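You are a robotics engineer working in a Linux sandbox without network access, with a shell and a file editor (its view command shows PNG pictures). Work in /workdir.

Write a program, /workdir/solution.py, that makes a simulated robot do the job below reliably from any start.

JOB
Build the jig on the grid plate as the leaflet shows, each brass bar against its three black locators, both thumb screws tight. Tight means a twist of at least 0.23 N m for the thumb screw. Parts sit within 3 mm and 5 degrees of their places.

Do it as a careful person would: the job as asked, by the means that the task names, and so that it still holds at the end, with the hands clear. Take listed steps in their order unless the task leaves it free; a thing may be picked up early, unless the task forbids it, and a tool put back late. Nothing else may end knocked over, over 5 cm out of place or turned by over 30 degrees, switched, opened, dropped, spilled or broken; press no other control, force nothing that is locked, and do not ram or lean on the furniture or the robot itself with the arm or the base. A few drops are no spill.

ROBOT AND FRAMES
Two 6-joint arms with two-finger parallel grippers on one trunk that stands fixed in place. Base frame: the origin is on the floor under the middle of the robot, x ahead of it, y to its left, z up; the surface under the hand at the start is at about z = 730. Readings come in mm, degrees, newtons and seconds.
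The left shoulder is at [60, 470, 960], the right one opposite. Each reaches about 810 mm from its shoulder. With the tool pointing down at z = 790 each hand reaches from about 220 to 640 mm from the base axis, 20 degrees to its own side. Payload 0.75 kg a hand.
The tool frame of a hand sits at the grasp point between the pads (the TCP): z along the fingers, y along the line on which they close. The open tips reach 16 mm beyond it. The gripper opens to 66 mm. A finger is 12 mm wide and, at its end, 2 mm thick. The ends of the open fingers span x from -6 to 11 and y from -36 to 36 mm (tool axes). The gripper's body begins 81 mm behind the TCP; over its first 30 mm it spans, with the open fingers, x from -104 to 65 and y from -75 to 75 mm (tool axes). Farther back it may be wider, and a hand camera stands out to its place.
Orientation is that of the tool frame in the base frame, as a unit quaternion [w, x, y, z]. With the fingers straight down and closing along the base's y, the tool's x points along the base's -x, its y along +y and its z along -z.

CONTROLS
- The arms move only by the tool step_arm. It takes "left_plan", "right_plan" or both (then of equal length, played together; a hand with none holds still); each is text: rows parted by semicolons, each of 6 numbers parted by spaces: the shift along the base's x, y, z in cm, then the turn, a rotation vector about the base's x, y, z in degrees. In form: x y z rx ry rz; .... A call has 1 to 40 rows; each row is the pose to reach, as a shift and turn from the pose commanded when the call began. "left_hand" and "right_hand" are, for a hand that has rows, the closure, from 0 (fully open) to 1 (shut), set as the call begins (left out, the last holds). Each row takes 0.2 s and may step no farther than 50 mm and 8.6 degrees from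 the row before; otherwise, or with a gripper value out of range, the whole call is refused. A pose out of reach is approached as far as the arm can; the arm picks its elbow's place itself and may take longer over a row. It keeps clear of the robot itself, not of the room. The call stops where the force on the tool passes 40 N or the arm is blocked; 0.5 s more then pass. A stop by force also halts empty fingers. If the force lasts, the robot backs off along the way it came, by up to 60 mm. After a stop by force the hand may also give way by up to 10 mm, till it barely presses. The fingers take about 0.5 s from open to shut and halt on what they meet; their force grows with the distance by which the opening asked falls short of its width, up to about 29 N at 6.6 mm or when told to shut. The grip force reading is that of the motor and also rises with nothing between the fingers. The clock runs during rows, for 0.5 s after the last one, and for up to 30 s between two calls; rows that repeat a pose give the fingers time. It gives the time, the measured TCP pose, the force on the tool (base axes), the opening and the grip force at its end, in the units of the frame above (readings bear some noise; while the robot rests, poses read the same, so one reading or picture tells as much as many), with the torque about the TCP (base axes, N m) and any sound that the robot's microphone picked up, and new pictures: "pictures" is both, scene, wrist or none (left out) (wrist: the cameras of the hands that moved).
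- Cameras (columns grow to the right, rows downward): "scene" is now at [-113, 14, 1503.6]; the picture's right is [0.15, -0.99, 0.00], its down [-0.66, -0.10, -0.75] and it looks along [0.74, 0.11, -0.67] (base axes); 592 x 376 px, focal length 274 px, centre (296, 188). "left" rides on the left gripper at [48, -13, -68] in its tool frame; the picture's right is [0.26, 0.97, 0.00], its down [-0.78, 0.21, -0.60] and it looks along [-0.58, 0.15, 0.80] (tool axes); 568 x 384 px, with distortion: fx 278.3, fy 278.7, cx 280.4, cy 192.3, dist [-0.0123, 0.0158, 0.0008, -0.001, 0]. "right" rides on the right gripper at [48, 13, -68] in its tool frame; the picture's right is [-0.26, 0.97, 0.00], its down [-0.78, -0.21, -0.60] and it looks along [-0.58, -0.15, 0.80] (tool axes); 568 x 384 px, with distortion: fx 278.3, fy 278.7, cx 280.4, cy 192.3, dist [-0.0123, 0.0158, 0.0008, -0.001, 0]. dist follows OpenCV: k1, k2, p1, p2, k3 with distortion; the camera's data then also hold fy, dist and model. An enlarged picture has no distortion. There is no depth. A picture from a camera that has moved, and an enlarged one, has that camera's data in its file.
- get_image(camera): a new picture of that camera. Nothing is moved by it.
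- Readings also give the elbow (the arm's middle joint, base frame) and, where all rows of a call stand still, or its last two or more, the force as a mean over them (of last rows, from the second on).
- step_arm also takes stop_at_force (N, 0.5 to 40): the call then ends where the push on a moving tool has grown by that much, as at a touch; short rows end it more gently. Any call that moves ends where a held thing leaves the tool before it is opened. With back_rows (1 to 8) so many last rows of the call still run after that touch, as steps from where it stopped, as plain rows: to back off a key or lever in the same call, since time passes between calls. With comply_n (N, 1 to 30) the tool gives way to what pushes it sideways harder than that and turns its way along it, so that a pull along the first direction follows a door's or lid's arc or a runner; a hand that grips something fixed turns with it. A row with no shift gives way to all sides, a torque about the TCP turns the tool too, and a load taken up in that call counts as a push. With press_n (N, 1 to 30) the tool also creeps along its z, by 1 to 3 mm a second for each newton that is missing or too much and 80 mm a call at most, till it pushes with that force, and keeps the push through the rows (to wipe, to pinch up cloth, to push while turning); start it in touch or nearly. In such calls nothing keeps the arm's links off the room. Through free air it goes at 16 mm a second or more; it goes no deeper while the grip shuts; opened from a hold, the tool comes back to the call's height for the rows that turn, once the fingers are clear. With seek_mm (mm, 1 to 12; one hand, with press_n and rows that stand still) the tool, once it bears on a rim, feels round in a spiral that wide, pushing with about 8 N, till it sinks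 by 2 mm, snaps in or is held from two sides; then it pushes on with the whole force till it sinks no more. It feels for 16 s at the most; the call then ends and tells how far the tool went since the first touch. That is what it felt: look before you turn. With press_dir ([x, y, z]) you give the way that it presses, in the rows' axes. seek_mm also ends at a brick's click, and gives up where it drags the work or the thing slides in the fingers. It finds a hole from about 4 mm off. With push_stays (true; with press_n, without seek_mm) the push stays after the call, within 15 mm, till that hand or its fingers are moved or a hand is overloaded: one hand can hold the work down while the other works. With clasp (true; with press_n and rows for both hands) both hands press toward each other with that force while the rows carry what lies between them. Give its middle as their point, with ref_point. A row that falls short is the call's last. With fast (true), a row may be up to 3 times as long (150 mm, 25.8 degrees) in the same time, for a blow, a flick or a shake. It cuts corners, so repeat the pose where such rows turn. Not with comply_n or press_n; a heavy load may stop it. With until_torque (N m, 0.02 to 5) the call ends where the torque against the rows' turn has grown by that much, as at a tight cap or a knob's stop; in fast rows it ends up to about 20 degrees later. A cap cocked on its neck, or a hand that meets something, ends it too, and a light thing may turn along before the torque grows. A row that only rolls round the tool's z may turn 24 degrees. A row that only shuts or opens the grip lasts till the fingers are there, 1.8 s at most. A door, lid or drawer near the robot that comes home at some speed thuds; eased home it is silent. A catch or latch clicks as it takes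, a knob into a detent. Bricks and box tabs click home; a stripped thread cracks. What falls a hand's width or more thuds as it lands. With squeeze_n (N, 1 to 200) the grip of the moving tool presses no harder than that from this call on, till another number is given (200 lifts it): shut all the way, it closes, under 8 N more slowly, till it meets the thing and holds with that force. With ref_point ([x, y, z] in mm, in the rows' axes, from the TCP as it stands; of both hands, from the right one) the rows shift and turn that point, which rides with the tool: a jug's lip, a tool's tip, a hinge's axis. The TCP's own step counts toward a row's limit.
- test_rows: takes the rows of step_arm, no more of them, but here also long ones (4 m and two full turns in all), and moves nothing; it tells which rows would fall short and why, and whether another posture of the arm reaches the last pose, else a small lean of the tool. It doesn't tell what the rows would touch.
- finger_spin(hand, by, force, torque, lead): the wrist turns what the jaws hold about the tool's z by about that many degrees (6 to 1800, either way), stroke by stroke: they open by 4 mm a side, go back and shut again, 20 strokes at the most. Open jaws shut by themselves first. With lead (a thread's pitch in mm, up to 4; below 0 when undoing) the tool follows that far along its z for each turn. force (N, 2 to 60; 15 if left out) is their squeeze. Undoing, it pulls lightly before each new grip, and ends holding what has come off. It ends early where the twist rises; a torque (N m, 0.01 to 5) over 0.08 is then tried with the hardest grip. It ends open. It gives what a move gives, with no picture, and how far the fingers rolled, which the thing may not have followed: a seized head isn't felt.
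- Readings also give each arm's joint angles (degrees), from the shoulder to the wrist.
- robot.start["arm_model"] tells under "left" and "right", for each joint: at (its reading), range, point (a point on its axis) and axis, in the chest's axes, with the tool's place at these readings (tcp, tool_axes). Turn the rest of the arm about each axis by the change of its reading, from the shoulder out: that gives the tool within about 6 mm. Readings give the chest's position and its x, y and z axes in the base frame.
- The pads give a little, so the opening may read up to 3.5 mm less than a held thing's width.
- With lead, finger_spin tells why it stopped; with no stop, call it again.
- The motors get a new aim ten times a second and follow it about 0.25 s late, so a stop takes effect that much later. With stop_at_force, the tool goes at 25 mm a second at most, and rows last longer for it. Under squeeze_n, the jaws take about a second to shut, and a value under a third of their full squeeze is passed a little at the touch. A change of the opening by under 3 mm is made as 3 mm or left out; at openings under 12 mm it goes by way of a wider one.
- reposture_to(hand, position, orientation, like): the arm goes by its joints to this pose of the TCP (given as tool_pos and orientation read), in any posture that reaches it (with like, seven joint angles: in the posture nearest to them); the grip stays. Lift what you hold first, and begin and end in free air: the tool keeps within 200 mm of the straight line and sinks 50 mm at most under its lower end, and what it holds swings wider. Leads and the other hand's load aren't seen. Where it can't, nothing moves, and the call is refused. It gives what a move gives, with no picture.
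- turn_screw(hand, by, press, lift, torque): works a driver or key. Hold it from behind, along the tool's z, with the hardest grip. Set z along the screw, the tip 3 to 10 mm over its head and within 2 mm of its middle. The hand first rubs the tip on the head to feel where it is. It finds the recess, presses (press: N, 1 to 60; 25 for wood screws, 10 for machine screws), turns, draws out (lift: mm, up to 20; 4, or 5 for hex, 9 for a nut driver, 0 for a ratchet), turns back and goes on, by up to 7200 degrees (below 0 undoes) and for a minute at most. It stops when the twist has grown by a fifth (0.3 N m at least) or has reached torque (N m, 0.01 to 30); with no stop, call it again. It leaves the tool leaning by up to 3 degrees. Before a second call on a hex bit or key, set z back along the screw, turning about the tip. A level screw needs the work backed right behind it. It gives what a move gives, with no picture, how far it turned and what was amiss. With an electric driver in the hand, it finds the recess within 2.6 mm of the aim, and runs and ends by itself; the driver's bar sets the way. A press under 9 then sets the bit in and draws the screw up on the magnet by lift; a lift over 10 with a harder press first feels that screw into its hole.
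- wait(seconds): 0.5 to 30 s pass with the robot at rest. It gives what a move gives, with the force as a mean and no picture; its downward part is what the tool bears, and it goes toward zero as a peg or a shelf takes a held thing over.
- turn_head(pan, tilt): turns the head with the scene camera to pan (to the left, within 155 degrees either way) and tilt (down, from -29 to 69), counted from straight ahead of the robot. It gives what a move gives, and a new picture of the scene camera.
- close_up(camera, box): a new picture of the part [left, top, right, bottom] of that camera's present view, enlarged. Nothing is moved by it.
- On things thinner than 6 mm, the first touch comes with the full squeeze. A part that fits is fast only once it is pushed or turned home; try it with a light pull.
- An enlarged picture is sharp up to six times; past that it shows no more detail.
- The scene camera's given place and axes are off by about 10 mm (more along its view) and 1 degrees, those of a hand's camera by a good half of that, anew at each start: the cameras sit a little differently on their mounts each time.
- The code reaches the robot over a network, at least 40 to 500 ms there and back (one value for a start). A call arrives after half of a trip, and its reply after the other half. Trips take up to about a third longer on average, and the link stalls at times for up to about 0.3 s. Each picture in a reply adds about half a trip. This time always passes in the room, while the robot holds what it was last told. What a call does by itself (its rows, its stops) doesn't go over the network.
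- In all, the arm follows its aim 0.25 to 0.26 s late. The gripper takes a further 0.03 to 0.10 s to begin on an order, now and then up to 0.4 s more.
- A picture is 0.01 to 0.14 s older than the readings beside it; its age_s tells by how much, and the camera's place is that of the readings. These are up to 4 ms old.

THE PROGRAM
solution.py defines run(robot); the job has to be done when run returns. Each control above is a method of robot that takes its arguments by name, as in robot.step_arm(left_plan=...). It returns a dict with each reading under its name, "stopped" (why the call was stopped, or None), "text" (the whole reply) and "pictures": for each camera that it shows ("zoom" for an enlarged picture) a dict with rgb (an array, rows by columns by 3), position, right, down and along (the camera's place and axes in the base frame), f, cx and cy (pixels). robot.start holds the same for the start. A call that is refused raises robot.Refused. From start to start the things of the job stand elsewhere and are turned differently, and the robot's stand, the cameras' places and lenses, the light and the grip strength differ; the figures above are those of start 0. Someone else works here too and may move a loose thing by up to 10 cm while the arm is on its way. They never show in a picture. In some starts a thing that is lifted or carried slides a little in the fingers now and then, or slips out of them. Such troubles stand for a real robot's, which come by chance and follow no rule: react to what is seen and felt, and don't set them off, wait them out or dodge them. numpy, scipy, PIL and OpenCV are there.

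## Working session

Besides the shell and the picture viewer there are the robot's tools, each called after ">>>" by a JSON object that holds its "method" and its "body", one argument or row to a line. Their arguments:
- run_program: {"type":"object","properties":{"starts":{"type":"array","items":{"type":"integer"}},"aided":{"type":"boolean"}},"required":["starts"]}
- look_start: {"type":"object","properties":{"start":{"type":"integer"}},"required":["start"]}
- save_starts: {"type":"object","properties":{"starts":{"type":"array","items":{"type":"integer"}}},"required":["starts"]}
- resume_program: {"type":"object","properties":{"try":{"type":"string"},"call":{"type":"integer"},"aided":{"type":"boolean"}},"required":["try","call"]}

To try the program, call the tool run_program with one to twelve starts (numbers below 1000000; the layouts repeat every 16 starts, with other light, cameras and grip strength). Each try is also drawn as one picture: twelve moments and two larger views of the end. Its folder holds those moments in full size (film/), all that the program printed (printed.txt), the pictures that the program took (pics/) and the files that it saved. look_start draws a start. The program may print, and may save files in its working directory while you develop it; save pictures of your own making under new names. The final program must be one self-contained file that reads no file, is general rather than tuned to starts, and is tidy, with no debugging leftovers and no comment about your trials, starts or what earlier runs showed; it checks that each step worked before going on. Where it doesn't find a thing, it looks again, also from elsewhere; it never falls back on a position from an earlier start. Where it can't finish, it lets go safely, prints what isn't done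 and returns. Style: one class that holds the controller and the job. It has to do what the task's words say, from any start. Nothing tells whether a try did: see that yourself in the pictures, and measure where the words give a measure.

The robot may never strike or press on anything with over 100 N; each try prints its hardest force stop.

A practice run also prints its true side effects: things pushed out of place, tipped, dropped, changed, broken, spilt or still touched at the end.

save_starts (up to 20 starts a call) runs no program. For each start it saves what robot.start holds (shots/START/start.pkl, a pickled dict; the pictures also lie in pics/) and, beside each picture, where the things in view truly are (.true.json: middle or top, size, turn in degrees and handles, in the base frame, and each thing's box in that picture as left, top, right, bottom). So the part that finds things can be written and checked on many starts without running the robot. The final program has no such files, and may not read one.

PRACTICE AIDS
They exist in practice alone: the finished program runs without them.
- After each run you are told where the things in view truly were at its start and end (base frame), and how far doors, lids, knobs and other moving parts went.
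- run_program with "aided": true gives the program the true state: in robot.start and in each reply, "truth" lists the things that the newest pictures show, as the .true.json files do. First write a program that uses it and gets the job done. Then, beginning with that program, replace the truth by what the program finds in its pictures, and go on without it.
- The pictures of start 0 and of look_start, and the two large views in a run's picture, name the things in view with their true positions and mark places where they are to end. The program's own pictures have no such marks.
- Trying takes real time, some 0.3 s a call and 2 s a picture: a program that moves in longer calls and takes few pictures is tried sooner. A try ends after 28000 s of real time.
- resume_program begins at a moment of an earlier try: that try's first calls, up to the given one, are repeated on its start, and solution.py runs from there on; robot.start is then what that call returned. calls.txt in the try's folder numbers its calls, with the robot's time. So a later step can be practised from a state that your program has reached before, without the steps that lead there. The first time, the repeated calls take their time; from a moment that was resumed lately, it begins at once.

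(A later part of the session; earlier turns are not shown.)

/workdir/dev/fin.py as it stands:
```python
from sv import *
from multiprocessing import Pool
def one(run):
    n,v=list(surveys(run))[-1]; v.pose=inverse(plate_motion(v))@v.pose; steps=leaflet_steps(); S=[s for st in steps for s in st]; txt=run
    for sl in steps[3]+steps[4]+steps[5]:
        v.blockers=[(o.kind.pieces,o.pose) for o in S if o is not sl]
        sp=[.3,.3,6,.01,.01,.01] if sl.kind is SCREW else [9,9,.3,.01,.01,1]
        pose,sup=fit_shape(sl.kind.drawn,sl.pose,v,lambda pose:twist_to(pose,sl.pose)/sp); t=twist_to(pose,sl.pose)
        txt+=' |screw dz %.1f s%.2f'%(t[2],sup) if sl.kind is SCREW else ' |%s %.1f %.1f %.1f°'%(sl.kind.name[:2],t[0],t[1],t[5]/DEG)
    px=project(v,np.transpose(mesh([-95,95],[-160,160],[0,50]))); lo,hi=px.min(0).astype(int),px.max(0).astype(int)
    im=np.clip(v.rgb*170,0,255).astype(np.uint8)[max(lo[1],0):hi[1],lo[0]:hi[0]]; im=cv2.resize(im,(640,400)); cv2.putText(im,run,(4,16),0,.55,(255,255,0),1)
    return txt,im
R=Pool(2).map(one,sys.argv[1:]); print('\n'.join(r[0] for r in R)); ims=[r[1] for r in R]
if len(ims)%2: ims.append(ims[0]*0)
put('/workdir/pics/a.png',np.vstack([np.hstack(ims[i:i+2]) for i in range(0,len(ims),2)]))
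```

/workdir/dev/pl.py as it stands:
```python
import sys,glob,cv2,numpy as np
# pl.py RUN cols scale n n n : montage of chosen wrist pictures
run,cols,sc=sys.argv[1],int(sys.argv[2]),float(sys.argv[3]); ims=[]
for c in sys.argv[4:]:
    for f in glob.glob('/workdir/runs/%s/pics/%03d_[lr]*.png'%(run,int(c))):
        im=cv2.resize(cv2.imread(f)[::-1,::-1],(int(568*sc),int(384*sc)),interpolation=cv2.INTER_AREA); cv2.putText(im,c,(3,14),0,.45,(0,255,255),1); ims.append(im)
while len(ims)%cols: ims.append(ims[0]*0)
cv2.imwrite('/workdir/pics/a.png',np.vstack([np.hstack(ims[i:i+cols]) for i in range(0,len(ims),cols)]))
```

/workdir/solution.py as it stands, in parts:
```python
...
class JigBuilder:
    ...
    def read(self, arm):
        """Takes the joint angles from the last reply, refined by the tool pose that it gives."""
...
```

View /workdir/pics/a.png

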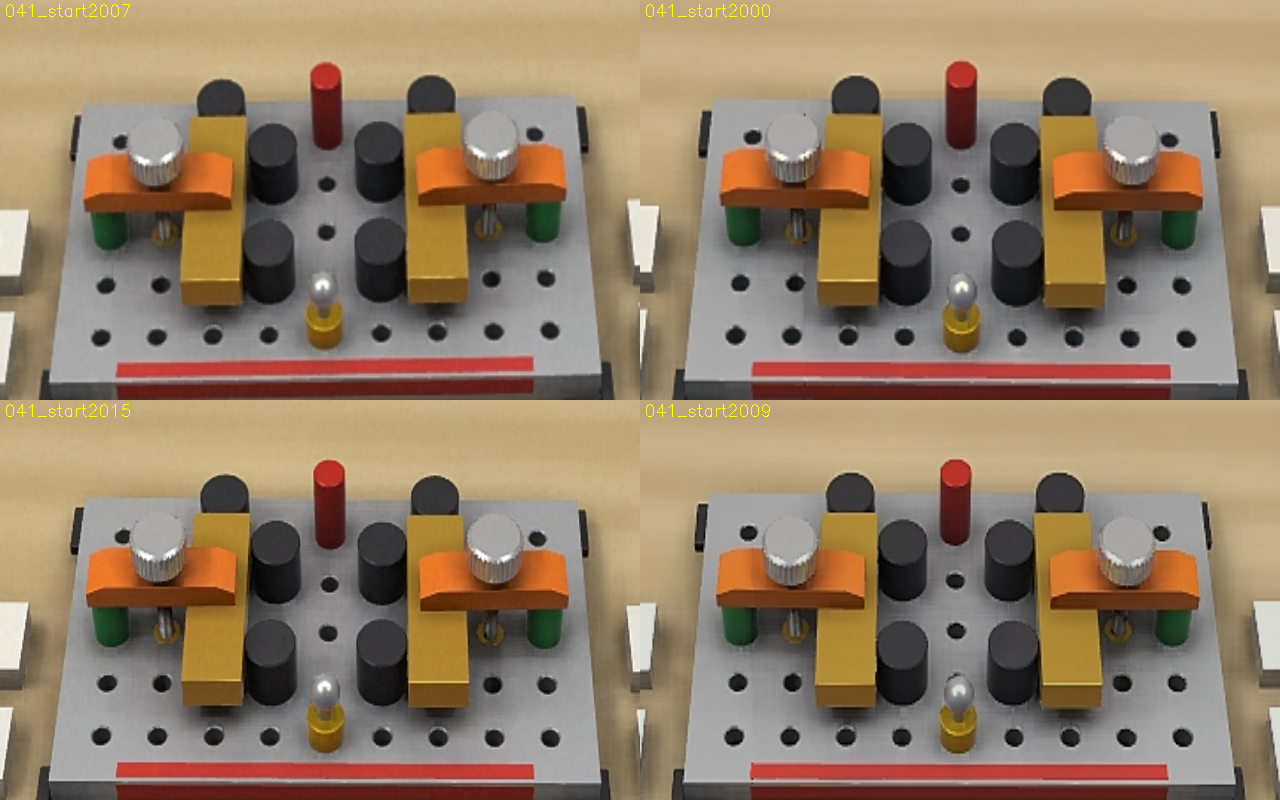

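>>> {"method": "run_program", "body": {
  "starts": [2013,2010,2003,2012]
}}

```text
start 2013: the program ran to its end; ended at 1413 s after 536 calls; force stops 0; side effects: none; picture: runs/042_start2013/film.png
truly, at the start (base frame, mm): rest pad middle [417.0, 8.0, 742.0], turned 29.0 degrees; rest pad middle [456.0, 122.0, 742.0], turned 165.0 degrees; locator middle [571.0, 220.0, 763.0], turned -90.0 degrees; locator middle [459.0, 293.0, 749.0], turned 131.0 degrees; locator middle [461.0, 341.0, 749.0], turned 176.0 degrees; heel post middle [421.0, 178.0, 750.0], turned 119.0 degrees; brass bar middle [655.0, 254.0, 750.0], turned 110.0 degrees; strap clamp middle [690.0, 377.0, 748.0], turned 91.0 degrees; rest pad middle [475.0, -142.0, 754.0], turned -173.0 degrees; rest pad middle [432.0, -204.0, 742.0], turned 143.0 degrees; locator middle [538.0, -173.0, 761.0], turned -134.0 degrees; locator middle [571.0, -220.0, 763.0], turned -90.0 degrees; locator middle [571.0, -280.0, 763.0], turned -90.0 degrees; heel post middle [443.0, -290.0, 750.0], turned -82.0 degrees; brass bar middle [674.0, -180.0, 750.0], turned -90.0 degrees; strap clamp middle [668.0, -359.0, 748.0], turned -137.0 degrees
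truly, at the end (base frame, mm): rest pad middle [539.0, 90.0, 762.0], turned 34.0 degrees; rest pad middle [599.0, 91.0, 762.0], turned 91.0 degrees; locator middle [539.0, 60.0, 769.0], turned -144.0 degrees; locator middle [599.0, 60.0, 769.0], turned -120.0 degrees; locator middle [629.0, 90.0, 769.0], turned -69.0 degrees; heel post middle [569.0, 150.0, 770.0], turned -145.0 degrees; brass bar middle [566.0, 90.0, 782.0], turned 90.0 degrees; strap clamp middle [569.0, 121.0, 796.0], turned 90.0 degrees; locator middle [539.0, 1.0, 769.0], turned -61.0 degrees; locator middle [599.0, 1.0, 769.0], turned -25.0 degrees; locator middle [629.0, -29.0, 769.0], turned -49.0 degrees; brass bar middle [564.0, -30.0, 782.0], turned -90.0 degrees; strap clamp middle [569.0, -60.0, 796.0], turned -90.0 degrees; datum ball middle [509.0, 30.0, 774.0], turned -43.0 degrees; setting post middle [629.0, 31.0, 776.0], turned -46.0 degrees; thumb screw middle [569.0, 120.0, 789.0], turned 24.0 degrees
the strap is not where it was
the strap is a little off its place

start 2010: the program ran to its end; ended at 1596 s after 535 calls; force stops 0; side effects: none; picture: runs/042_start2010/film.png
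truly, at the start (base frame, mm): rest pad middle [428.0, 151.0, 742.0], turned 139.0 degrees; rest pad middle [437.0, 336.0, 742.0], turned -170.0 degrees; locator middle [571.0, 120.0, 763.0], turned -90.0 degrees; locator middle [571.0, 180.0, 763.0], turned -90.0 degrees; locator middle [571.0, 240.0, 763.0], turned -90.0 degrees; heel post middle [461.0, 233.0, 750.0], turned -120.0 degrees; brass bar middle [674.0, 140.0, 750.0], turned -90.0 degrees; strap clamp middle [710.0, 313.0, 748.0], turned -17.0 degrees; rest pad middle [440.0, -422.0, 742.0], turned -100.0 degrees; rest pad middle [438.0, -313.0, 742.0], turned 32.0 degrees; locator middle [571.0, -260.0, 763.0], turned -90.0 degrees; locator middle [571.0, -320.0, 763.0], turned -90.0 degrees; locator middle [538.0, -374.0, 761.0], turned 180.0 degrees; heel post middle [411.0, -370.0, 750.0], turned -105.0 degrees; brass bar middle [674.0, -280.0, 750.0], turned -90.0 degrees; strap clamp middle [726.0, -375.0, 748.0], turned 90.0 degrees
truly, at the end (base frame, mm): rest pad middle [540.0, -11.0, 762.0], turned 37.0 degrees; rest pad middle [600.0, -11.0, 762.0], turned 109.0 degrees; locator middle [540.0, -41.0, 769.0], turned -147.0 degrees; locator middle [599.0, -41.0, 769.0], turned -134.0 degrees; locator middle [630.0, -11.0, 769.0], turned -91.0 degrees; heel post middle [570.0, 49.0, 770.0], turned -175.0 degrees; brass bar middle [566.0, -11.0, 782.0], turned -89.0 degrees; strap clamp middle [571.0, 19.0, 796.0], turned -90.0 degrees; locator middle [540.0, -101.0, 769.0], turned -9.0 degrees; locator middle [600.0, -101.0, 769.0], turned -34.0 degrees; locator middle [630.0, -131.0, 769.0], turned -143.0 degrees; brass bar middle [565.0, -131.0, 782.0], turned -90.0 degrees; strap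 clamp middle [569.0, -161.0, 796.0], turned 90.0 degrees; datum ball middle [509.0, -71.0, 774.0], turned 134.0 degrees; setting post middle [629.0, -71.0, 776.0], turned -170.0 degrees; thumb screw middle [570.0, 19.0, 789.0], turned -67.0 degrees

start 2003: the program ran to its end; ended at 1445 s after 547 calls; force stops 0; side effects: none; picture: runs/042_start2003/film.png
truly, at the start (base frame, mm): rest pad middle [360.0, 44.0, 742.0], turned -10.0 degrees; rest pad middle [395.0, 197.0, 742.0], turned 92.0 degrees; locator middle [521.0, 170.0, 763.0], turned -90.0 degrees; locator middle [403.0, 253.0, 749.0], turned 9.0 degrees; locator middle [488.0, 311.0, 761.0], turned 167.0 degrees; heel post middle [400.0, 144.0, 750.0], turned -30.0 degrees; brass bar middle [624.0, 190.0, 750.0], turned -90.0 degrees; strap clamp middle [633.0, 300.0, 748.0], turned -129.0 degrees; rest pad middle [428.0, -359.0, 754.0], turned -71.0 degrees; rest pad middle [408.0, -82.0, 742.0], turned 80.0 degrees; locator middle [375.0, -223.0, 744.0], turned -99.0 degrees; locator middle [521.0, -270.0, 763.0], turned -90.0 degrees; locator middle [521.0, -330.0, 763.0], turned -90.0 degrees; heel post middle [388.0, -385.0, 750.0], turned 30.0 degrees; brass bar middle [624.0, -230.0, 750.0], turned -90.0 degrees; strap clamp middle [677.0, -304.0, 748.0], turned 66.0 degrees
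truly, at the end (base frame, mm): rest pad middle [489.0, 40.0, 762.0], turned -115.0 degrees; rest pad middle [549.0, 39.0, 762.0], turned -105.0 degrees; locator middle [489.0, 9.0, 769.0], turned -165.0 degrees; locator middle [549.0, 9.0, 769.0], turned 103.0 degrees; locator middle [580.0, 39.0, 769.0], turned 135.0 degrees; heel post middle [520.0, 99.0, 770.0], turned -16.0 degrees; brass bar middle [516.0, 40.0, 782.0], turned -90.0 degrees; strap clamp middle [519.0, 70.0, 796.0], turned 90.0 degrees; locator middle [489.0, -50.0, 769.0], turned -156.0 degrees; locator middle [549.0, -51.0, 769.0], turned -157.0 degrees; locator middle [579.0, -81.0, 769.0], turned -27.0 degrees; brass bar middle [515.0, -81.0, 782.0], turned -90.0 degrees; strap clamp middle [519.0, -110.0, 796.0], turned 90.0 degrees; datum ball middle [459.0, -20.0, 774.0], turned -178.0 degrees; setting post middle [579.0, -21.0, 776.0], turned 7.0 degrees; thumb screw middle [519.0, 69.0, 789.0], turned 15.0 degrees
the left arm was stopped in row 6 (left hand): the held thing left the tool; the commanded pose is now the measured one
the fingers did not get round the locator
the fingers did not get round the locator
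the strap is a little off its place

start 2012: the program ran to its end; ended at 1253 s after 477 calls; force stops 0; side effects: none; picture: runs/042_start2012/film.png
truly, at the start (base frame, mm): rest pad middle [392.0, 0.0, 742.0], turned -41.0 degrees; rest pad middle [385.0, 43.0, 742.0], turned 151.0 degrees; locator middle [521.0, 170.0, 763.0], turned -90.0 degrees; locator middle [521.0, 230.0, 763.0], turned -90.0 degrees; locator middle [521.0, 290.0, 763.0], turned -90.0 degrees; heel post middle [411.0, 215.0, 750.0], turned -104.0 degrees; brass bar middle [575.0, 200.0, 750.0], turned 170.0 degrees; strap clamp middle [700.0, 276.0, 748.0], turned 122.0 degrees; rest pad middle [363.0, -193.0, 742.0], turned -165.0 degrees; rest pad middle [393.0, -98.0, 742.0], turned 5.0 degrees; locator middle [521.0, -210.0, 763.0], turned -90.0 degrees; locator middle [521.0, -270.0, 763.0], turned -90.0 degrees; locator middle [521.0, -330.0, 763.0], turned -90.0 degrees; heel post middle [387.0, -266.0, 750.0], turned -24.0 degrees; brass bar middle [624.0, -230.0, 750.0], turned -90.0 degrees; strap clamp middle [673.0, -311.0, 748.0], turned 76.0 degrees
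truly, at the end (base frame, mm): rest pad middle [489.0, 39.0, 762.0], turned -38.0 degrees; rest pad middle [549.0, 40.0, 762.0], turned 110.0 degrees; locator middle [489.0, 10.0, 769.0], turned -56.0 degrees; locator middle [549.0, 9.0, 769.0], turned -38.0 degrees; locator middle [579.0, 39.0, 769.0], turned -135.0 degrees; heel post middle [519.0, 99.0, 770.0], turned -165.0 degrees; brass bar middle [515.0, 40.0, 782.0], turned -90.0 degrees; strap clamp middle [519.0, 70.0, 796.0], turned 90.0 degrees; locator middle [489.0, -50.0, 769.0], turned -9.0 degrees; locator middle [549.0, -50.0, 769.0], turned -46.0 degrees; locator middle [579.0, -80.0, 769.0], turned -39.0 degrees; brass bar middle [514.0, -80.0, 782.0], turned -90.0 degrees; strap clamp middle [518.0, -110.0, 796.0], turned 90.0 degrees; datum ball middle [459.0, -20.0, 774.0], turned 132.0 degrees; setting post middle [579.0, -21.0, 776.0], turned -115.0 degrees; thumb screw middle [519.0, 70.0, 789.0], turned 146.0 degrees
```

```bash
cd /workdir/dev; export OMP_NUM_THREADS=1; python fin.py 042_start2013 042_start2010 042_start2003 042_start2012
```

```text
042_start2013 |br 0.2 -0.2 -0.0° |br -0.6 -0.9 0.7° |st -0.1 0.5 -0.6° |st 0.1 -1.0 0.6° |screw dz -0.2 s0.49 |screw dz -0.3 s0.57
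042_start2010 |br 0.0 0.3 0.7° |br -0.2 0.7 -0.1° |st 0.7 -0.4 0.4° |st -0.9 0.5 0.1° |screw dz -0.4 s0.62 |screw dz -0.4 s0.48
042_start2003 |br 0.4 -0.0 -0.2° |br -0.5 0.1 0.5° |st -0.2 0.7 -0.0° |st -0.2 -0.0 0.4° |screw dz -0.4 s0.53 |screw dz -0.5 s0.52
042_start2012 |br 0.5 -0.1 -0.1° |br -0.3 0.5 0.4° |st 0.0 0.8 0.2° |st -0.6 -0.2 0.0° |screw dz -0.5 s0.58 |screw dz -0.5 s0.54
```

View /workdir/pics/a.png

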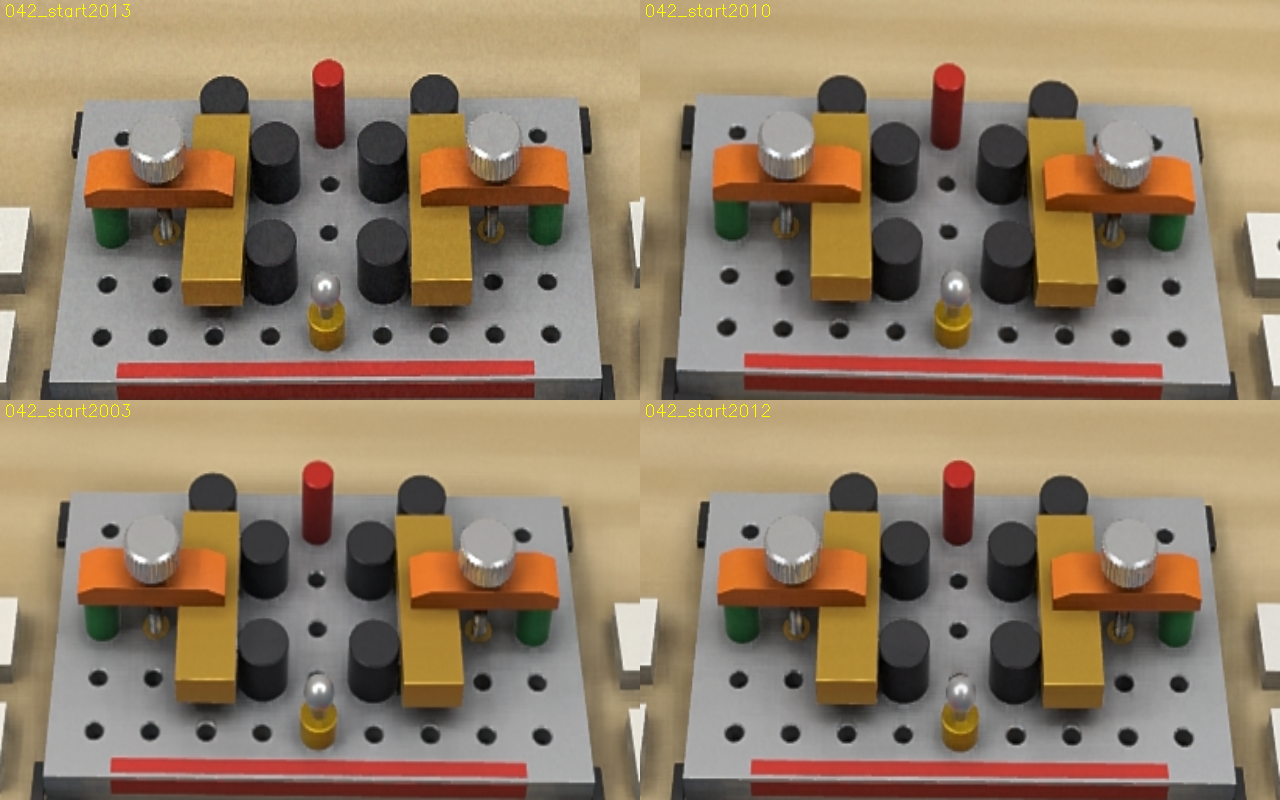

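```bash
cd /workdir; cmp solution.py versions/v3.py && echo same; grep -n "open(\|pickle\|truth\|imwrite\|import \|^class " solution.py; grep -n -i "trial\|start [0-9]\|layout\|earlier run\|debug\|todo" solution.py; grep -n "#" solution.py | grep -v "\-\-\-\-"; sed -n 1,22p solution.py; python - <<'EOF'
import ast,re
s=open('solution.py').read(); t=ast.parse(s)
names=[n.name for n in ast.walk(t) if isinstance(n,(ast.FunctionDef,ast.ClassDef))]+[x.id for n in t.body if isinstance(n,ast.Assign) for tg in n.targets for x in ast.walk(tg) if isinstance(x,ast.Name)]
print('unused:',[n for n in names if len(re.findall(r'\b%s\b'%n,s))<2])
EOF
```

```text
same
6:from functools import cache
7:from operator import attrgetter, itemgetter
8:from types import SimpleNamespace as Record
10:import cv2
11:import numpy as np
12:from scipy.ndimage import gaussian_filter1d
13:from scipy.optimize import least_squares
14:from scipy.sparse.csgraph import dijkstra
15:from scipy.spatial import ConvexHull, cKDTree
16:from scipy.spatial.transform import Rotation
911:class Failed(Exception):
915:class Blocked(Failed):
919:class Crowded(Failed):
926:class JigBuilder:
395:    tree, trial = cKDTree(blobs), seen_from(view, pose)
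398:        gap, nearest = tree.query(project(trial, holes))
402:        back = inverse(trial.pose)
405:        trial.pose = inverse(frame(cv2.Rodrigues(turn)[0], shift.ravel()))
406:    return trial.pose, used, nearest[used]
446:    eye, tree, trials = view.pose[:3, 3], cKDTree(blobs), []
451:        trial = seen_from(view, match_holes(view, blobs, PLATE_HOLES, pose, (7, 5, 4, 3, 2))[0])
452:        pixels = project(trial, HOLES)
455:        _, saturation, value = hue_saturation_value(sample(view.rgb, project(trial, marks)))
456:        ringed = (saturation > 0.3) & (value > bright) & in_picture(view, project(trial, marks), 0)
457:        return met.sum() - np.sum(blank & ~met) + ringed.sum() / 4 - length(trial.pose[:3, 3] - eye) / 10, trial.pose
466:                trials.append((np.exp(-gaps ** 2 / 30).sum(), pose))
467:    poses = [pose for _, pose in sorted(trials, key=itemgetter(0))[-50:]] + [view.pose]
255:BORES = HOLES - 0.6 * Z  # where the holes look dark, below their chamfers
258:# Sections of a finger: z in the tool frame, its span along x, and along y from the jaw's place outward.
515:EDGE_BIAS = 0.35  # pixels by which blur and glare may move all edges of an outline inward or outward
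555:# Middle and half width of the hue, and the least saturation. Brass also mirrors its surroundings.
571:        saturation = saturation * np.maximum(value, 1)  # glare adds white
888:TIGHT = 0.23  # N m
933:    # How a part may have shifted in the fingers: by what it sank and by what it swung.
1231:        if kind is SCREW:  # from a flat hand the camera sees neither its tip nor its lean
"""Builds the two-station jig on the grid plate.

Lengths are in mm, angles in radians. The world frame is the plate's: origin in the middle of its
top, x away from the red stripe, y to the left. Poses are 4 x 4 matrices.
"""
from functools import cache
from operator import attrgetter, itemgetter
from types import SimpleNamespace as Record

import cv2
import numpy as np
from scipy.ndimage import gaussian_filter1d
from scipy.optimize import least_squares
from scipy.sparse.csgraph import dijkstra
from scipy.spatial import ConvexHull, cKDTree
from scipy.spatial.transform import Rotation

DEG = np.pi / 180
X, Y, Z = np.eye(3)


# ---------------------------------------------------------------- poses
unused: ['__init__']grep: warning: stray \ before -
grep: warning: stray \ before -
grep: warning: stray \ before -
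```

>>> {"method": "run_program", "body": {
  "starts": [2005,2014,2006,2023]
}}

```text
start 2005: the program ran to its end; ended at 1996 s after 706 calls; force stops 0; side effects: none; picture: runs/043_start2005/film.png
truly, at the start (base frame, mm): rest pad middle [459.0, 170.0, 756.0], turned -90.0 degrees; rest pad middle [384.0, 54.0, 742.0], turned 177.0 degrees; locator middle [521.0, 170.0, 763.0], turned -90.0 degrees; locator middle [489.0, 230.0, 763.0], turned 127.0 degrees; locator middle [521.0, 290.0, 763.0], turned -90.0 degrees; heel post middle [394.0, 284.0, 750.0], turned 91.0 degrees; brass bar middle [624.0, 190.0, 750.0], turned -90.0 degrees; strap clamp middle [656.0, 299.0, 748.0], turned -108.0 degrees; rest pad middle [388.0, -373.0, 742.0], turned -60.0 degrees; rest pad middle [479.0, -428.0, 742.0], turned -86.0 degrees; locator middle [521.0, -210.0, 763.0], turned -90.0 degrees; locator middle [403.0, -249.0, 749.0], turned -106.0 degrees; locator middle [521.0, -330.0, 763.0], turned -90.0 degrees; heel post middle [375.0, -184.0, 750.0], turned 169.0 degrees; brass bar middle [624.0, -230.0, 750.0], turned -90.0 degrees; strap clamp middle [681.0, -320.0, 748.0], turned 31.0 degrees
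truly, at the end (base frame, mm): locator middle [489.0, 10.0, 769.0], turned -157.0 degrees; locator middle [549.0, 10.0, 769.0], turned -178.0 degrees; locator middle [579.0, 40.0, 769.0], turned 1.0 degrees; brass bar middle [515.0, 40.0, 782.0], turned -90.0 degrees; strap clamp middle [519.0, 70.0, 796.0], turned -90.0 degrees; locator middle [489.0, -50.0, 769.0], turned -45.0 degrees; locator middle [549.0, -50.0, 769.0], turned -76.0 degrees; locator middle [579.0, -80.0, 769.0], turned -24.0 degrees; brass bar middle [515.0, -80.0, 782.0], turned -90.0 degrees; strap clamp middle [520.0, -111.0, 796.0], turned 90.0 degrees; datum ball middle [459.0, -20.0, 774.0], turned -72.0 degrees; setting post middle [579.0, -20.0, 776.0], turned -164.0 degrees; thumb screw middle [378.0, 358.0, 745.0], turned 20.0 degrees; thumb screw middle [519.0, 70.0, 789.0], turned -126.0 degrees
the thumb screw is not where it was
the thumb screw is not where it was
the thumb screw is not where it was
the thumb screw is not where it was
the thumb screw is not where it was
the thumb screw is not where it was
the thumb screw is not where it was
the thumb screw is not where it was
the thumb screw is not where it was
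the thumb screw is not where it was
the thumb screw is not where it was
the thumb screw is not where it was
stopped: gave up on a thumb screw
not done: thumb screw at (0, -90) on the plate

start 2014: the program ran to its end; ended at 1472 s after 590 calls; force stops 0; side effects: none; picture: runs/043_start2014/film.png
truly, at the start (base frame, mm): rest pad middle [381.0, 11.0, 742.0], turned -78.0 degrees; rest pad middle [363.0, 55.0, 742.0], turned 139.0 degrees; locator middle [521.0, 170.0, 763.0], turned -90.0 degrees; locator middle [491.0, 237.0, 763.0], turned -99.0 degrees; locator middle [410.0, 277.0, 746.0], turned -93.0 degrees; heel post middle [404.0, 165.0, 750.0], turned -141.0 degrees; brass bar middle [624.0, 190.0, 750.0], turned -90.0 degrees; strap clamp middle [607.0, 364.0, 748.0], turned 72.0 degrees; rest pad middle [408.0, -110.0, 742.0], turned 172.0 degrees; rest pad middle [459.0, -270.0, 756.0], turned -90.0 degrees; locator middle [521.0, -210.0, 763.0], turned -90.0 degrees; locator middle [521.0, -270.0, 763.0], turned -90.0 degrees; locator middle [423.0, -308.0, 761.0], turned 91.0 degrees; heel post middle [390.0, -223.0, 750.0], turned -138.0 degrees; brass bar middle [654.0, -242.0, 750.0], turned 55.0 degrees; strap clamp middle [619.0, -333.0, 748.0], turned 144.0 degrees
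truly, at the end (base frame, mm): locator middle [490.0, 9.0, 769.0], turned -170.0 degrees; locator middle [550.0, 10.0, 769.0], turned -155.0 degrees; locator middle [580.0, 40.0, 769.0], turned 21.0 degrees; heel post middle [520.0, 99.0, 770.0], turned -14.0 degrees; brass bar middle [517.0, 39.0, 782.0], turned -90.0 degrees; strap clamp middle [521.0, 69.0, 796.0], turned -89.0 degrees; locator middle [490.0, -50.0, 769.0], turned -32.0 degrees; locator middle [550.0, -50.0, 769.0], turned -142.0 degrees; locator middle [580.0, -80.0, 769.0], turned -135.0 degrees; brass bar middle [516.0, -80.0, 782.0], turned 90.0 degrees; strap clamp middle [520.0, -110.0, 796.0], turned -90.0 degrees; datum ball middle [460.0, -20.0, 774.0], turned -42.0 degrees; setting post middle [580.0, -20.0, 776.0], turned -48.0 degrees; thumb screw middle [520.0, 70.0, 789.0], turned 137.0 degrees; thumb screw middle [520.0, -110.0, 789.0], turned 96.0 degrees
the left arm was stopped in row 5 (left hand): the held thing left the tool; the commanded pose is now the measured one
the strap is a little off its place

start 2006: the program ran to its end; ended at 1472 s after 568 calls; force stops 0; side effects: none; picture: runs/043_start2006/film.png
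truly, at the start (base frame, mm): rest pad middle [375.0, -55.0, 742.0], turned -171.0 degrees; rest pad middle [338.0, 312.0, 741.0], turned -107.0 degrees; locator middle [521.0, 170.0, 763.0], turned -90.0 degrees; locator middle [521.0, 230.0, 763.0], turned -90.0 degrees; locator middle [521.0, 290.0, 763.0], turned -90.0 degrees; heel post middle [459.0, 170.0, 764.0], turned -127.0 degrees; brass bar middle [602.0, 189.0, 750.0], turned -124.0 degrees; strap clamp middle [683.0, 267.0, 748.0], turned -96.0 degrees; rest pad middle [393.0, 44.0, 742.0], turned 139.0 degrees; rest pad middle [400.0, -172.0, 742.0], turned -112.0 degrees; locator middle [521.0, -210.0, 763.0], turned -90.0 degrees; locator middle [521.0, -270.0, 763.0], turned -90.0 degrees; locator middle [376.0, -283.0, 744.0], turned -77.0 degrees; heel post middle [369.0, -343.0, 750.0], turned 82.0 degrees; brass bar middle [624.0, -230.0, 750.0], turned -90.0 degrees; strap clamp middle [609.0, -359.0, 748.0], turned -90.0 degrees
truly, at the end (base frame, mm): rest pad middle [550.0, 39.0, 762.0], turned 166.0 degrees; locator middle [490.0, 9.0, 769.0], turned 162.0 degrees; locator middle [550.0, 9.0, 769.0], turned -10.0 degrees; locator middle [580.0, 40.0, 769.0], turned -128.0 degrees; heel post middle [520.0, 100.0, 770.0], turned -59.0 degrees; brass bar middle [516.0, 40.0, 782.0], turned -90.0 degrees; strap clamp middle [520.0, 70.0, 796.0], turned -89.0 degrees; rest pad middle [490.0, 40.0, 762.0], turned 135.0 degrees; locator middle [490.0, -50.0, 769.0], turned -12.0 degrees; locator middle [550.0, -50.0, 769.0], turned -18.0 degrees; locator middle [580.0, -81.0, 769.0], turned 80.0 degrees; brass bar middle [515.0, -80.0, 782.0], turned -90.0 degrees; strap clamp middle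 [519.0, -110.0, 796.0], turned -89.0 degrees; datum ball middle [460.0, -20.0, 774.0], turned 18.0 degrees; setting post middle [579.0, -21.0, 776.0], turned -42.0 degrees; thumb screw middle [520.0, 70.0, 789.0], turned 65.0 degrees
the brass bar is a little off its place

start 2023: the program ran to its end; ended at 1694 s after 575 calls; force stops 0; side effects: none; picture: runs/043_start2023/film.png
truly, at the start (base frame, mm): rest pad middle [452.0, 344.0, 742.0], turned 66.0 degrees; rest pad middle [474.0, 441.0, 742.0], turned 144.0 degrees; locator middle [571.0, 220.0, 763.0], turned -90.0 degrees; locator middle [453.0, 274.0, 749.0], turned 32.0 degrees; locator middle [571.0, 340.0, 763.0], turned -90.0 degrees; heel post middle [418.0, 42.0, 750.0], turned -48.0 degrees; brass bar middle [674.0, 240.0, 750.0], turned -90.0 degrees; strap clamp middle [763.0, 309.0, 748.0], turned -18.0 degrees; rest pad middle [418.0, -359.0, 742.0], turned 21.0 degrees; rest pad middle [449.0, -16.0, 742.0], turned 91.0 degrees; locator middle [461.0, -179.0, 749.0], turned 120.0 degrees; locator middle [571.0, -220.0, 763.0], turned -90.0 degrees; locator middle [460.0, -338.0, 746.0], turned -91.0 degrees; heel post middle [530.0, -380.0, 750.0], turned 103.0 degrees; brass bar middle [674.0, -180.0, 750.0], turned -90.0 degrees; strap clamp middle [735.0, -275.0, 748.0], turned 114.0 degrees
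truly, at the end (base frame, mm): rest pad middle [540.0, 90.0, 762.0], turned -30.0 degrees; rest pad middle [600.0, 89.0, 762.0], turned -141.0 degrees; locator middle [540.0, 60.0, 769.0], turned -89.0 degrees; locator middle [600.0, 59.0, 769.0], turned -10.0 degrees; locator middle [630.0, 89.0, 769.0], turned -142.0 degrees; heel post middle [571.0, 150.0, 770.0], turned -90.0 degrees; brass bar middle [567.0, 90.0, 782.0], turned -91.0 degrees; strap clamp middle [570.0, 120.0, 796.0], turned -90.0 degrees; locator middle [540.0, 0.0, 769.0], turned -154.0 degrees; locator middle [600.0, 0.0, 769.0], turned -139.0 degrees; locator middle [630.0, -31.0, 769.0], turned 153.0 degrees; brass bar middle [565.0, -30.0, 782.0], turned -90.0 degrees; strap clamp middle [569.0, -61.0, 796.0], turned -90.0 degrees; datum ball middle [510.0, 30.0, 774.0], turned 5.0 degrees; setting post middle [630.0, 29.0, 776.0], turned -11.0 degrees; thumb screw middle [570.0, 120.0, 789.0], turned -160.0 degrees
the strap is not where it was
the strap is not where it was
the strap is not where it was
the strap is not where it was
```

```bash
cd /workdir/dev; export OMP_NUM_THREADS=1; python fin.py 043_start2005 043_start2014 043_start2006 043_start2023
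```

```text
043_start2005 |br -0.1 -0.2 0.6° |br 0.2 0.1 -0.2° |st -0.9 0.6 0.3° |st 1.1 -1.2 -0.4° |screw dz -0.3 s0.47 |screw dz 7.3 s0.15
043_start2014 |br 0.3 -0.4 0.2° |br 0.1 0.0 0.5° |st 0.1 -0.4 1.1° |st -0.3 0.2 -0.4° |screw dz -0.5 s0.52 |screw dz -0.2 s0.54
043_start2006 |br 0.2 -0.4 0.1° |br -0.5 0.3 0.2° |st -0.1 0.1 1.2° |st -0.6 -0.2 0.6° |screw dz -0.3 s0.48 |screw dz -0.5 s0.56
043_start2023 |br 0.3 -0.0 -0.3° |br -0.4 0.1 0.4° |st -0.4 0.3 0.3° |st -0.1 -0.4 0.8° |screw dz -0.2 s0.55 |screw dz -0.4 s0.57
```

View /workdir/pics/a.png

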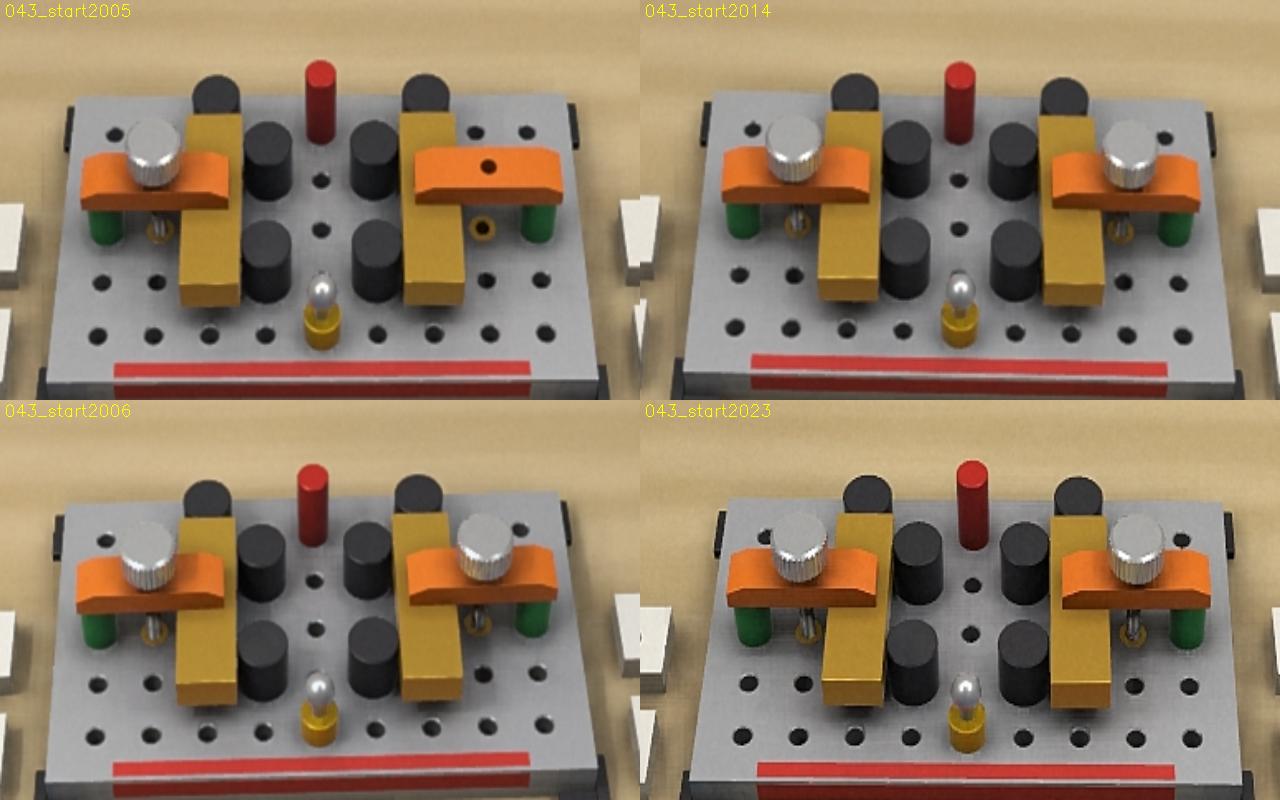

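```bash
cd /workdir/dev; ls ../runs/043_start2005/pics/*[tf]t.png ../runs/043_start2005/pics/*right.png | sed 's/.*\///' | sort -nu | tail -26 | tr '\n' ' '; N=$(ls ../runs/043_start2005/pics/ | grep -E "(left|right).png" | sort -n | tail -12 | sed 's/_.*//' | tr '\n' ' '); python pl.py 043_start2005 4 0.65 $N; sed -n '/^def find_parts/,/^# ----/p' ../src/d_finder.py | head -5; cat ../src/d_finder.py
```

```text
715_left.png 716_left.png 717_left.png 718_left.png 719_left.png 720_left.png 721_left.png 722_left.png 732_right.png 733_right.png 734_right.png 736_right.png 737_right.png 738_right.png 739_right.png 740_right.png 741_right.png 742_right.png 743_right.png 744_right.png 745_right.png 747_left.png 748_left.png 749_left.png 759_left.png 760_left.png def find_parts(view, wanted, known, supports, earlier=()):
    """Looks all over the view for so many parts of each kind, besides the known ones; earlier finds are guesses."""
    weigh_colours(view, {kind.colour for kind in KINDS})
    found = []
    for part in known:

# ---------------------------------------------------------------- finding parts

def crop(view, point, reach):
    """The part of the view within reach of a point, at about a pixel to the millimetre."""
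    sharp = view.f / max((point - view.pose[:3, 3]) @ view.pose[:3, 2], 40)
    scale = min(1.0, 1.1 / sharp)
    half = int(reach * sharp * scale)
    centre = (view.centre - np.round(project(view, point))) * scale + half
    rgb = view.rgb if scale > 0.7 else cv2.GaussianBlur(view.rgb, (0, 0), 0.4 / scale)
    rgb = cv2.warpAffine(rgb, np.c_[scale * np.eye(2), centre - scale * view.centre], (2 * half, 2 * half))
    return Record(rgb=rgb, f=view.f * scale, centre=centre, pose=view.pose, blockers=view.blockers)


def steel_evidence(view, smooth, ground, level):
    """Where bare steel shows, by its knurl or as a grey that its ground has not, and how far other pixels deny it."""
    value, patch = view.rgb.max(2), np.ones((5, 5), np.uint8)
    darkest, brightest = (cv2.morphologyEx(value, way, patch) for way in (cv2.MORPH_OPEN, cv2.MORPH_CLOSE))
    knurled = ramp(cv2.medianBlur((brightest - darkest) / (brightest + 0.2), 5), 0.12, 0.22)
    rack = (ground == "white") & level & (value > 0.1)
    white = np.percentile(value[rack], 60) if rack.any() else np.inf
    alike = cv2.dilate((np.isin(ground, ["grey", "white"]) & ~rack).astype(np.uint8), patch) > 0
    plain = cv2.dilate(rack.astype(np.uint8), patch) * ramp(darkest / white, 0.6, 0.78)
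    grey = likeness(smooth, "steel")
    return np.maximum(grey * (1 - plain) * ~alike, knurled), 1 - 0.85 * grey * alike


def weigh_colours(view, colours):
    """Gives the view, for each colour, how far each pixel speaks for (1) or against (-1) a part of it."""
    shape, eye = view.rgb.shape[:2], view.pose[:3, 3]
    view.ways = rays(view, np.dstack(np.meshgrid(range(shape[1]), range(shape[0]))))
    ways = view.ways.reshape(-1, 3)
    depth, which, normals = cast(eye, ways, FIXTURES, ORIGIN)
    spots = eye + view.ways * np.minimum(depth, 3000).reshape(*shape, 1)
    ground = np.array([piece.colour for piece in FIXTURES] + ["none"])[which].reshape(shape)
    dark = (ground == "black") | (cKDTree(np.vstack([HOLES, BLOCK_HOLES])).query(spots, distance_upper_bound=12)[0] < 6)
    marks = {"black": dark, "steel": dark, "red": distance(spots, [([STRIPE], ORIGIN)], 1.0) < 0,
             **{colour: length(abs(spots) - holes[-1]) < 9.5 for colour, holes in RINGED_HOLES.items()}}
    blind = (view.rgb.max(2) == 0) | np.isin(ground, ["leaflet", "none"]) | (abs(spots[..., :2]) > [240, 560]).any(2)
    for pieces, pose in view.blockers:
        if pieces is not FIXTURES:
            reach = cast(eye, ways, pieces, pose, 1.0)[0]
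            blind |= (reach < depth).reshape(shape) & (pieces[0].colour == "finger")
            depth = np.minimum(depth, reach)
    view.depth, view.evidence = depth.reshape(shape), {}
    smooth = cv2.GaussianBlur(view.rgb, (0, 0), 0.6)
    painted = np.max([likeness(smooth, colour) for colour in PAINTS], 0)
    for colour in colours:
        evidence, against = (steel_evidence(view, smooth, ground, normals[:, 2].reshape(shape) > 0.5)
                             if colour == "steel" else (likeness(smooth, colour), 1))
        evidence = evidence - (1 - evidence) * against * (1 - 0.6 * painted) * np.where(ground == "white", 0.6, 1)
        marked = cv2.dilate(marks.get(colour, blind).astype(np.uint8), np.ones((3, 3))) > 0
        view.evidence[colour] = np.where(blind | marked & (evidence > -0.5), 0, evidence).astype(np.float32)
    return view


def attitudes(kind):
    """Turns in which a part may rest, each with a name and how unlikely it is."""
    if not kind.is_round:
        level = [(spin(2, yaw), "level", 0.0) for yaw in np.arange(0, 180, 7.5) * DEG]
        leans = [(1, 10, 0.08), (1, 26, 0.1), (0, 30, 0.13), (0, 60, 0.13), (0, 90, 0.1)]
        if kind is STRAP:
            level += [(turn @ spin(0, np.pi), "inverted", 0.0) for turn, _, _ in level]
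        return level + [(spin(2, yaw) @ spin(axis, lean * DEG), "askew", cost) for axis, lean, cost in leans
                        for yaw in np.arange(0, 360, 15) * DEG]
    slopes = [(77, 0.0), (90, 0.0), (104, 0.04), (62, 0.04), (40, 0.08)] if kind is SCREW else [
        (90, 0.02), (112, 0.03), (70, 0.05), (16, 0.05), (42, 0.1)]
    askew = [(spin(2, yaw) @ spin(1, slope * DEG), "askew", cost) for slope, cost in slopes
             for yaw in np.arange(0, 360, 12 if kind is SCREW else 20 if slope > 20 else 45) * DEG]
    return [(np.eye(3), "level", 0.0)] * (kind is not SCREW) + [(spin(0, np.pi), "inverted", 0.02)] + askew


def stamp_search(kind, turns, view, pixel, depth, slack):
    """Lays the part's outline in each of these attitudes over the evidence near a pixel; best fits first."""
    eye, found = view.pose[:3, 3], []
    middle = eye + rays(view, pixel) * depth
    half = int(kind.radius * view.f / ((middle - eye) @ view.pose[:3, 2]) * 1.15) + 4
    size = (2 * (half + slack) + 1,) * 2
    move = np.c_[np.eye(2), half + slack - np.asarray(pixel, float)]
    colours = {piece.colour for piece in kind.pieces}
    patches = {colour: cv2.warpAffine(view.evidence[colour], move, size) for colour in colours}
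    for turn, stance, cost in turns:
        pose = frame(turn, middle - turn @ kind.middle)
        stamps = {colour: np.zeros((2 * half + 1,) * 2, np.float32) for colour in colours}
        for piece in sorted(kind.pieces, key=lambda piece: -length(carry(pose, [piece.middle])[0] - eye)):
            hull = cv2.convexHull(((project(view, carry(pose, piece.points)) - pixel + half) * 16).astype(np.int32))
            for colour in colours:
                cv2.fillConvexPoly(stamps[colour], hull, float(colour == piece.colour), shift=4)
        stamps[kind.colour] -= 0.25 * (cv2.dilate(stamps[kind.colour], np.ones((7, 7))) - stamps[kind.colour])
        score = sum(cv2.matchTemplate(patches[colour] + (colour != kind.colour) * np.float32(0.4),
                                      stamps[colour], cv2.TM_CCORR) for colour in colours)
        _, best, _, place = cv2.minMaxLoc(score)
        found.append((best * (1 - cost), turn, stance, cost, pixel + np.array(place) - slack))
    return sorted(found, key=lambda entry: -entry[0])


def lay_down(kind, turn, stance, view, pixel, supports):
    """The pose in which the part, brought down along the pixel's ray, comes to rest on the supports."""
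    ray = rays(view, pixel)
    heights = np.arange(75, TABLE_TOP, -1.5)
    middles = view.pose[:3, 3] + ray * ((heights - view.pose[2, 3]) / min(ray[2], -0.1))[:, None]
    poses = frame(turn, middles - turn @ kind.middle)
    gaps = distance(carry(poses, kind.skin[::2]), supports, 2.0).min(1)
    free = np.flatnonzero(gaps > -0.7)
    touches = [index for index, after in zip(free, np.r_[free[1:], len(gaps)])
               if after == len(gaps) or gaps[index:after].min() < -3.5] or [0]
    return poses[min(touches, key=lambda index: rest_gaps(kind, poses[index], stance, supports).max() + 0.3 * index)]


def rest_gaps(kind, pose, stance, supports):
    """How far the part is from resting: unless it stands on an end, on its body and on both sides of its weight."""
    points = carry(pose, kind.skin)
    gaps = distance(points, supports, 12.0)
    if stance != "askew" and kind.is_round:
        return gaps.min(keepdims=True)
    side = (points - carry(pose, [kind.balance])) @ unit(pose[:3, 2 if stance == "askew" else 0] * [1, 1, 0])
    return np.array([gaps[:len(kind.pieces[0].skin)].min(), (gaps + np.maximum(side, 0)).min(),
                     (gaps + np.maximum(-side, 0)).min()])


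def stance_prior(kind, start, stance, supports):
    """What is known of a resting part, as residuals for fit_shape."""
    def prior(pose):
        lean = (pose[:3, 2] - start[:3, 2]) / (25 * DEG if stance == "askew" else 0.5 * DEG)
        if stance == "seated":
            return np.r_[lean, pose[:3, 3] - start[:3, 3]] / ([8, 8, 8, 3, 3, 2] if kind is SCREW else 1)
        return np.r_[lean, rest_gaps(kind, pose, stance, supports) / (1.0 if stance == "askew" else 0.3)]
    return prior


def coverage(kind, pose, view):
    """The evidence under the part and the area that it shows (square mm), how well its shading fits, and where."""
    pixels = project(view, carry(pose, kind.skin))
    low, high = np.maximum(pixels.min(0) - 4, 0).astype(int), np.maximum(pixels.max(0) + 6, 1).astype(int)
    window = np.s_[low[1]:high[1], low[0]:high[0]]
    shape = view.depth[window].shape
    if min(shape) < 3:
        return Record(total=0.0, area=1.0, shading=0.0, window=window, mask=np.zeros(shape, bool))
    depth, which, normals = cast(view.pose[:3, 3], view.ways[window].reshape(-1, 3), kind.pieces, pose)
    which = np.where(depth.reshape(shape) < view.depth[window] + 1.5, which.reshape(shape), -1)
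    total = sum((view.evidence[piece.colour][window][which == index] + 0.3 * (piece.colour != kind.colour)).sum()
                for index, piece in enumerate(kind.pieces))
    rim = (cv2.dilate((which >= 0).astype(np.uint8), np.ones((7, 7))) > 0) & (which < 0)
    total -= 0.5 * np.maximum(view.evidence[kind.colour][window][rim], 0).sum()
    core = cv2.erode((which == 0).astype(np.uint8), np.ones((4, 4))) > 0
    shading = 0.0
    if core.sum() > 20:
        light, upward = np.log(view.rgb[window][core].sum(1) + 0.1), normals[core.ravel(), 2]
        shading = np.cov(light, upward)[0, 1] / np.hypot(light.std(), 0.03) / np.hypot(upward.std(), 0.05)
    pixel_area = ((pose[:3, 3] - view.pose[:3, 3]) @ view.pose[:3, 2] / view.f) ** 2
    telling = max(np.sum((which >= 0) & (view.evidence[kind.colour][window] != 0)), 0.4 * np.sum(which >= 0), 1)
    return Record(total=total * pixel_area, area=telling * pixel_area, shading=shading, window=window, mask=which >= 0)


def fit_resting(kind, view, coarse, supports, start, stance, cost, reaches=(5, 3, 2)):
    """The part fitted to the view from that start, scored by its outline, colour, shading and rest."""
    scale = max(1.0, 0.6 * view.f / coarse.f)
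    pose, support = fit_shape(kind.drawn, start, view, stance_prior(kind, start, stance, supports),
                              (*np.multiply(reaches, scale), 2))
    seen, loose = coverage(kind, pose, coarse), length(rest_gaps(kind, pose, stance, supports)) * (stance != "seated")
    if kind is STRAP and pose[2, 2] < 0:
        cost += 0.05 + 0.2 * ramp(support, 0.65, 0.45)
    score = (max(seen.total, 0) + 80) * (0.25 + support) * (1 + 0.3 * seen.shading)
    score *= (1 - cost) / (1 + (loose / 5) ** 2)
    return Record(kind=kind, pose=pose, stance=stance, support=support, fill=seen.total / seen.area, score=score)


def locate(kind, view, coarse, pixel, supports, slack=14, guesses=()):
    """The part that best explains the evidence near a pixel of the coarse view, fitted to the sharp one."""
    eye = coarse.pose[:3, 3]
    depth = length((carry(guesses[0].pose, [kind.middle])[0] if guesses else on_level(coarse, pixel, -10)) - eye)
    stamps, starts = stamp_search(kind, attitudes(kind), coarse, pixel, depth, slack), []
    for score, turn, stance, cost, place in stamps:
        fresh = all(turn[:, 2] @ pose[:3, 2] < 0.978 or stance != other for pose, other, _ in starts)
        if fresh and score >= stamps[0][0] - 0.45 * abs(stamps[0][0]) and (len(starts) < 9 or stance != "askew"):
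            starts.append((lay_down(kind, turn, stance, coarse, place, supports), stance, cost))
    if kind.is_round:
        holes = SCREW_SEATS if kind is SCREW else HOLES
        misses = length(project(coarse, holes + kind.middle) - stamps[0][4])
        starts += [(frame(origin=hole), "seated", -0.03) for hole in holes[misses < 0.4 * kind.width]]
    for guess in guesses:
        cost = -0.15 * (kind.is_round and guess.support > 0.55)
        starts.append((guess.pose, guess.stance, cost))
        if guess.stance != "seated":
            place = stamp_search(kind, [(guess.pose[:3, :3], guess.stance, cost)], coarse, pixel, depth, slack)[0][4]
            middle = carry(guess.pose, [kind.middle])[0]
            starts.append((shifted(guess.pose, on_level(coarse, place, middle[2]) - middle), guess.stance, cost))
    found = [fit_resting(kind, view, coarse, supports, *start) for start in starts]
    for angle in np.array([10, 30, 18]) * DEG:
        best = max(found, key=attrgetter("score"))
        if best.support > 0.58 or best.fill < 0.2:
            break
        middle = carry(best.pose, [kind.middle])[0]
        for axis in (X, Y, -X, -Y):
            turn = Rotation.from_rotvec(angle * axis).as_matrix() @ best.pose[:3, :3]
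            laid = lay_down(kind, turn, "askew", coarse, project(coarse, middle), supports)
            found += [fit_resting(kind, view, coarse, supports, start, "askew", 0.08, (14, 10, 7, 5, 3, 2))
                      for start in (laid, frame(turn, eye + depth * unit(middle - eye) - turn @ kind.middle))]
    return sorted(found, key=lambda part: -part.score)


def take_out(part, view):
    """Removes a part that has been found from the view's evidence, but not what stands before it."""
    seen = coverage(part.kind, part.pose, view)
    if seen.mask.any():
        mask = cv2.dilate(seen.mask.astype(np.uint8), np.ones((4, 4))) > 0
        shown = view.evidence[part.kind.colour][seen.window] > -0.3
        for colour, evidence in view.evidence.items():
            own = any(piece.colour == colour for piece in part.kind.pieces)
            evidence[seen.window][mask & (shown | own)] = -0.3 if colour == part.kind.colour else -0.05


def find_parts(view, wanted, known, supports, earlier=()):
    """Looks all over the view for so many parts of each kind, besides the known ones; earlier finds are guesses."""
    weigh_colours(view, {kind.colour for kind in KINDS})
    found = []
    for part in known:
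        take_out(part, view)
    for kind, count in wanted:
        size = int(0.8 * kind.width * view.f / min(np.median(view.depth), 1500)) | 1
        tried, hits = np.ones(view.depth.shape, np.float32), []
        for _ in range(count + 4):
            paint = np.maximum(view.evidence[kind.colour], 0)
            strength = (cv2.blur(paint, (size, size)) - 0.7 * cv2.blur(paint, (4 * size + 1,) * 2)) * tried
            _, peak, _, pixel = cv2.minMaxLoc(strength)
            if peak < 0.15 or sum(part.fill > 0.55 for part in hits) >= count:
                break
            guesses = [part for part in earlier
                       if part.kind is kind and length(project(view, part.pose[:3, 3]) - pixel) < kind.radius]
            part = locate(kind, view, view, np.array(pixel), supports, int(kind.radius * 0.6) + 4, guesses)[0]
            cv2.circle(tried, pixel, size // 2, 0, -1)
            if part.fill > 0.2 and part.support > 0.35:
                hits.append(part)
                take_out(part, view)
        found += sorted(hits, key=lambda part: -part.score)[:count]
    return found
```

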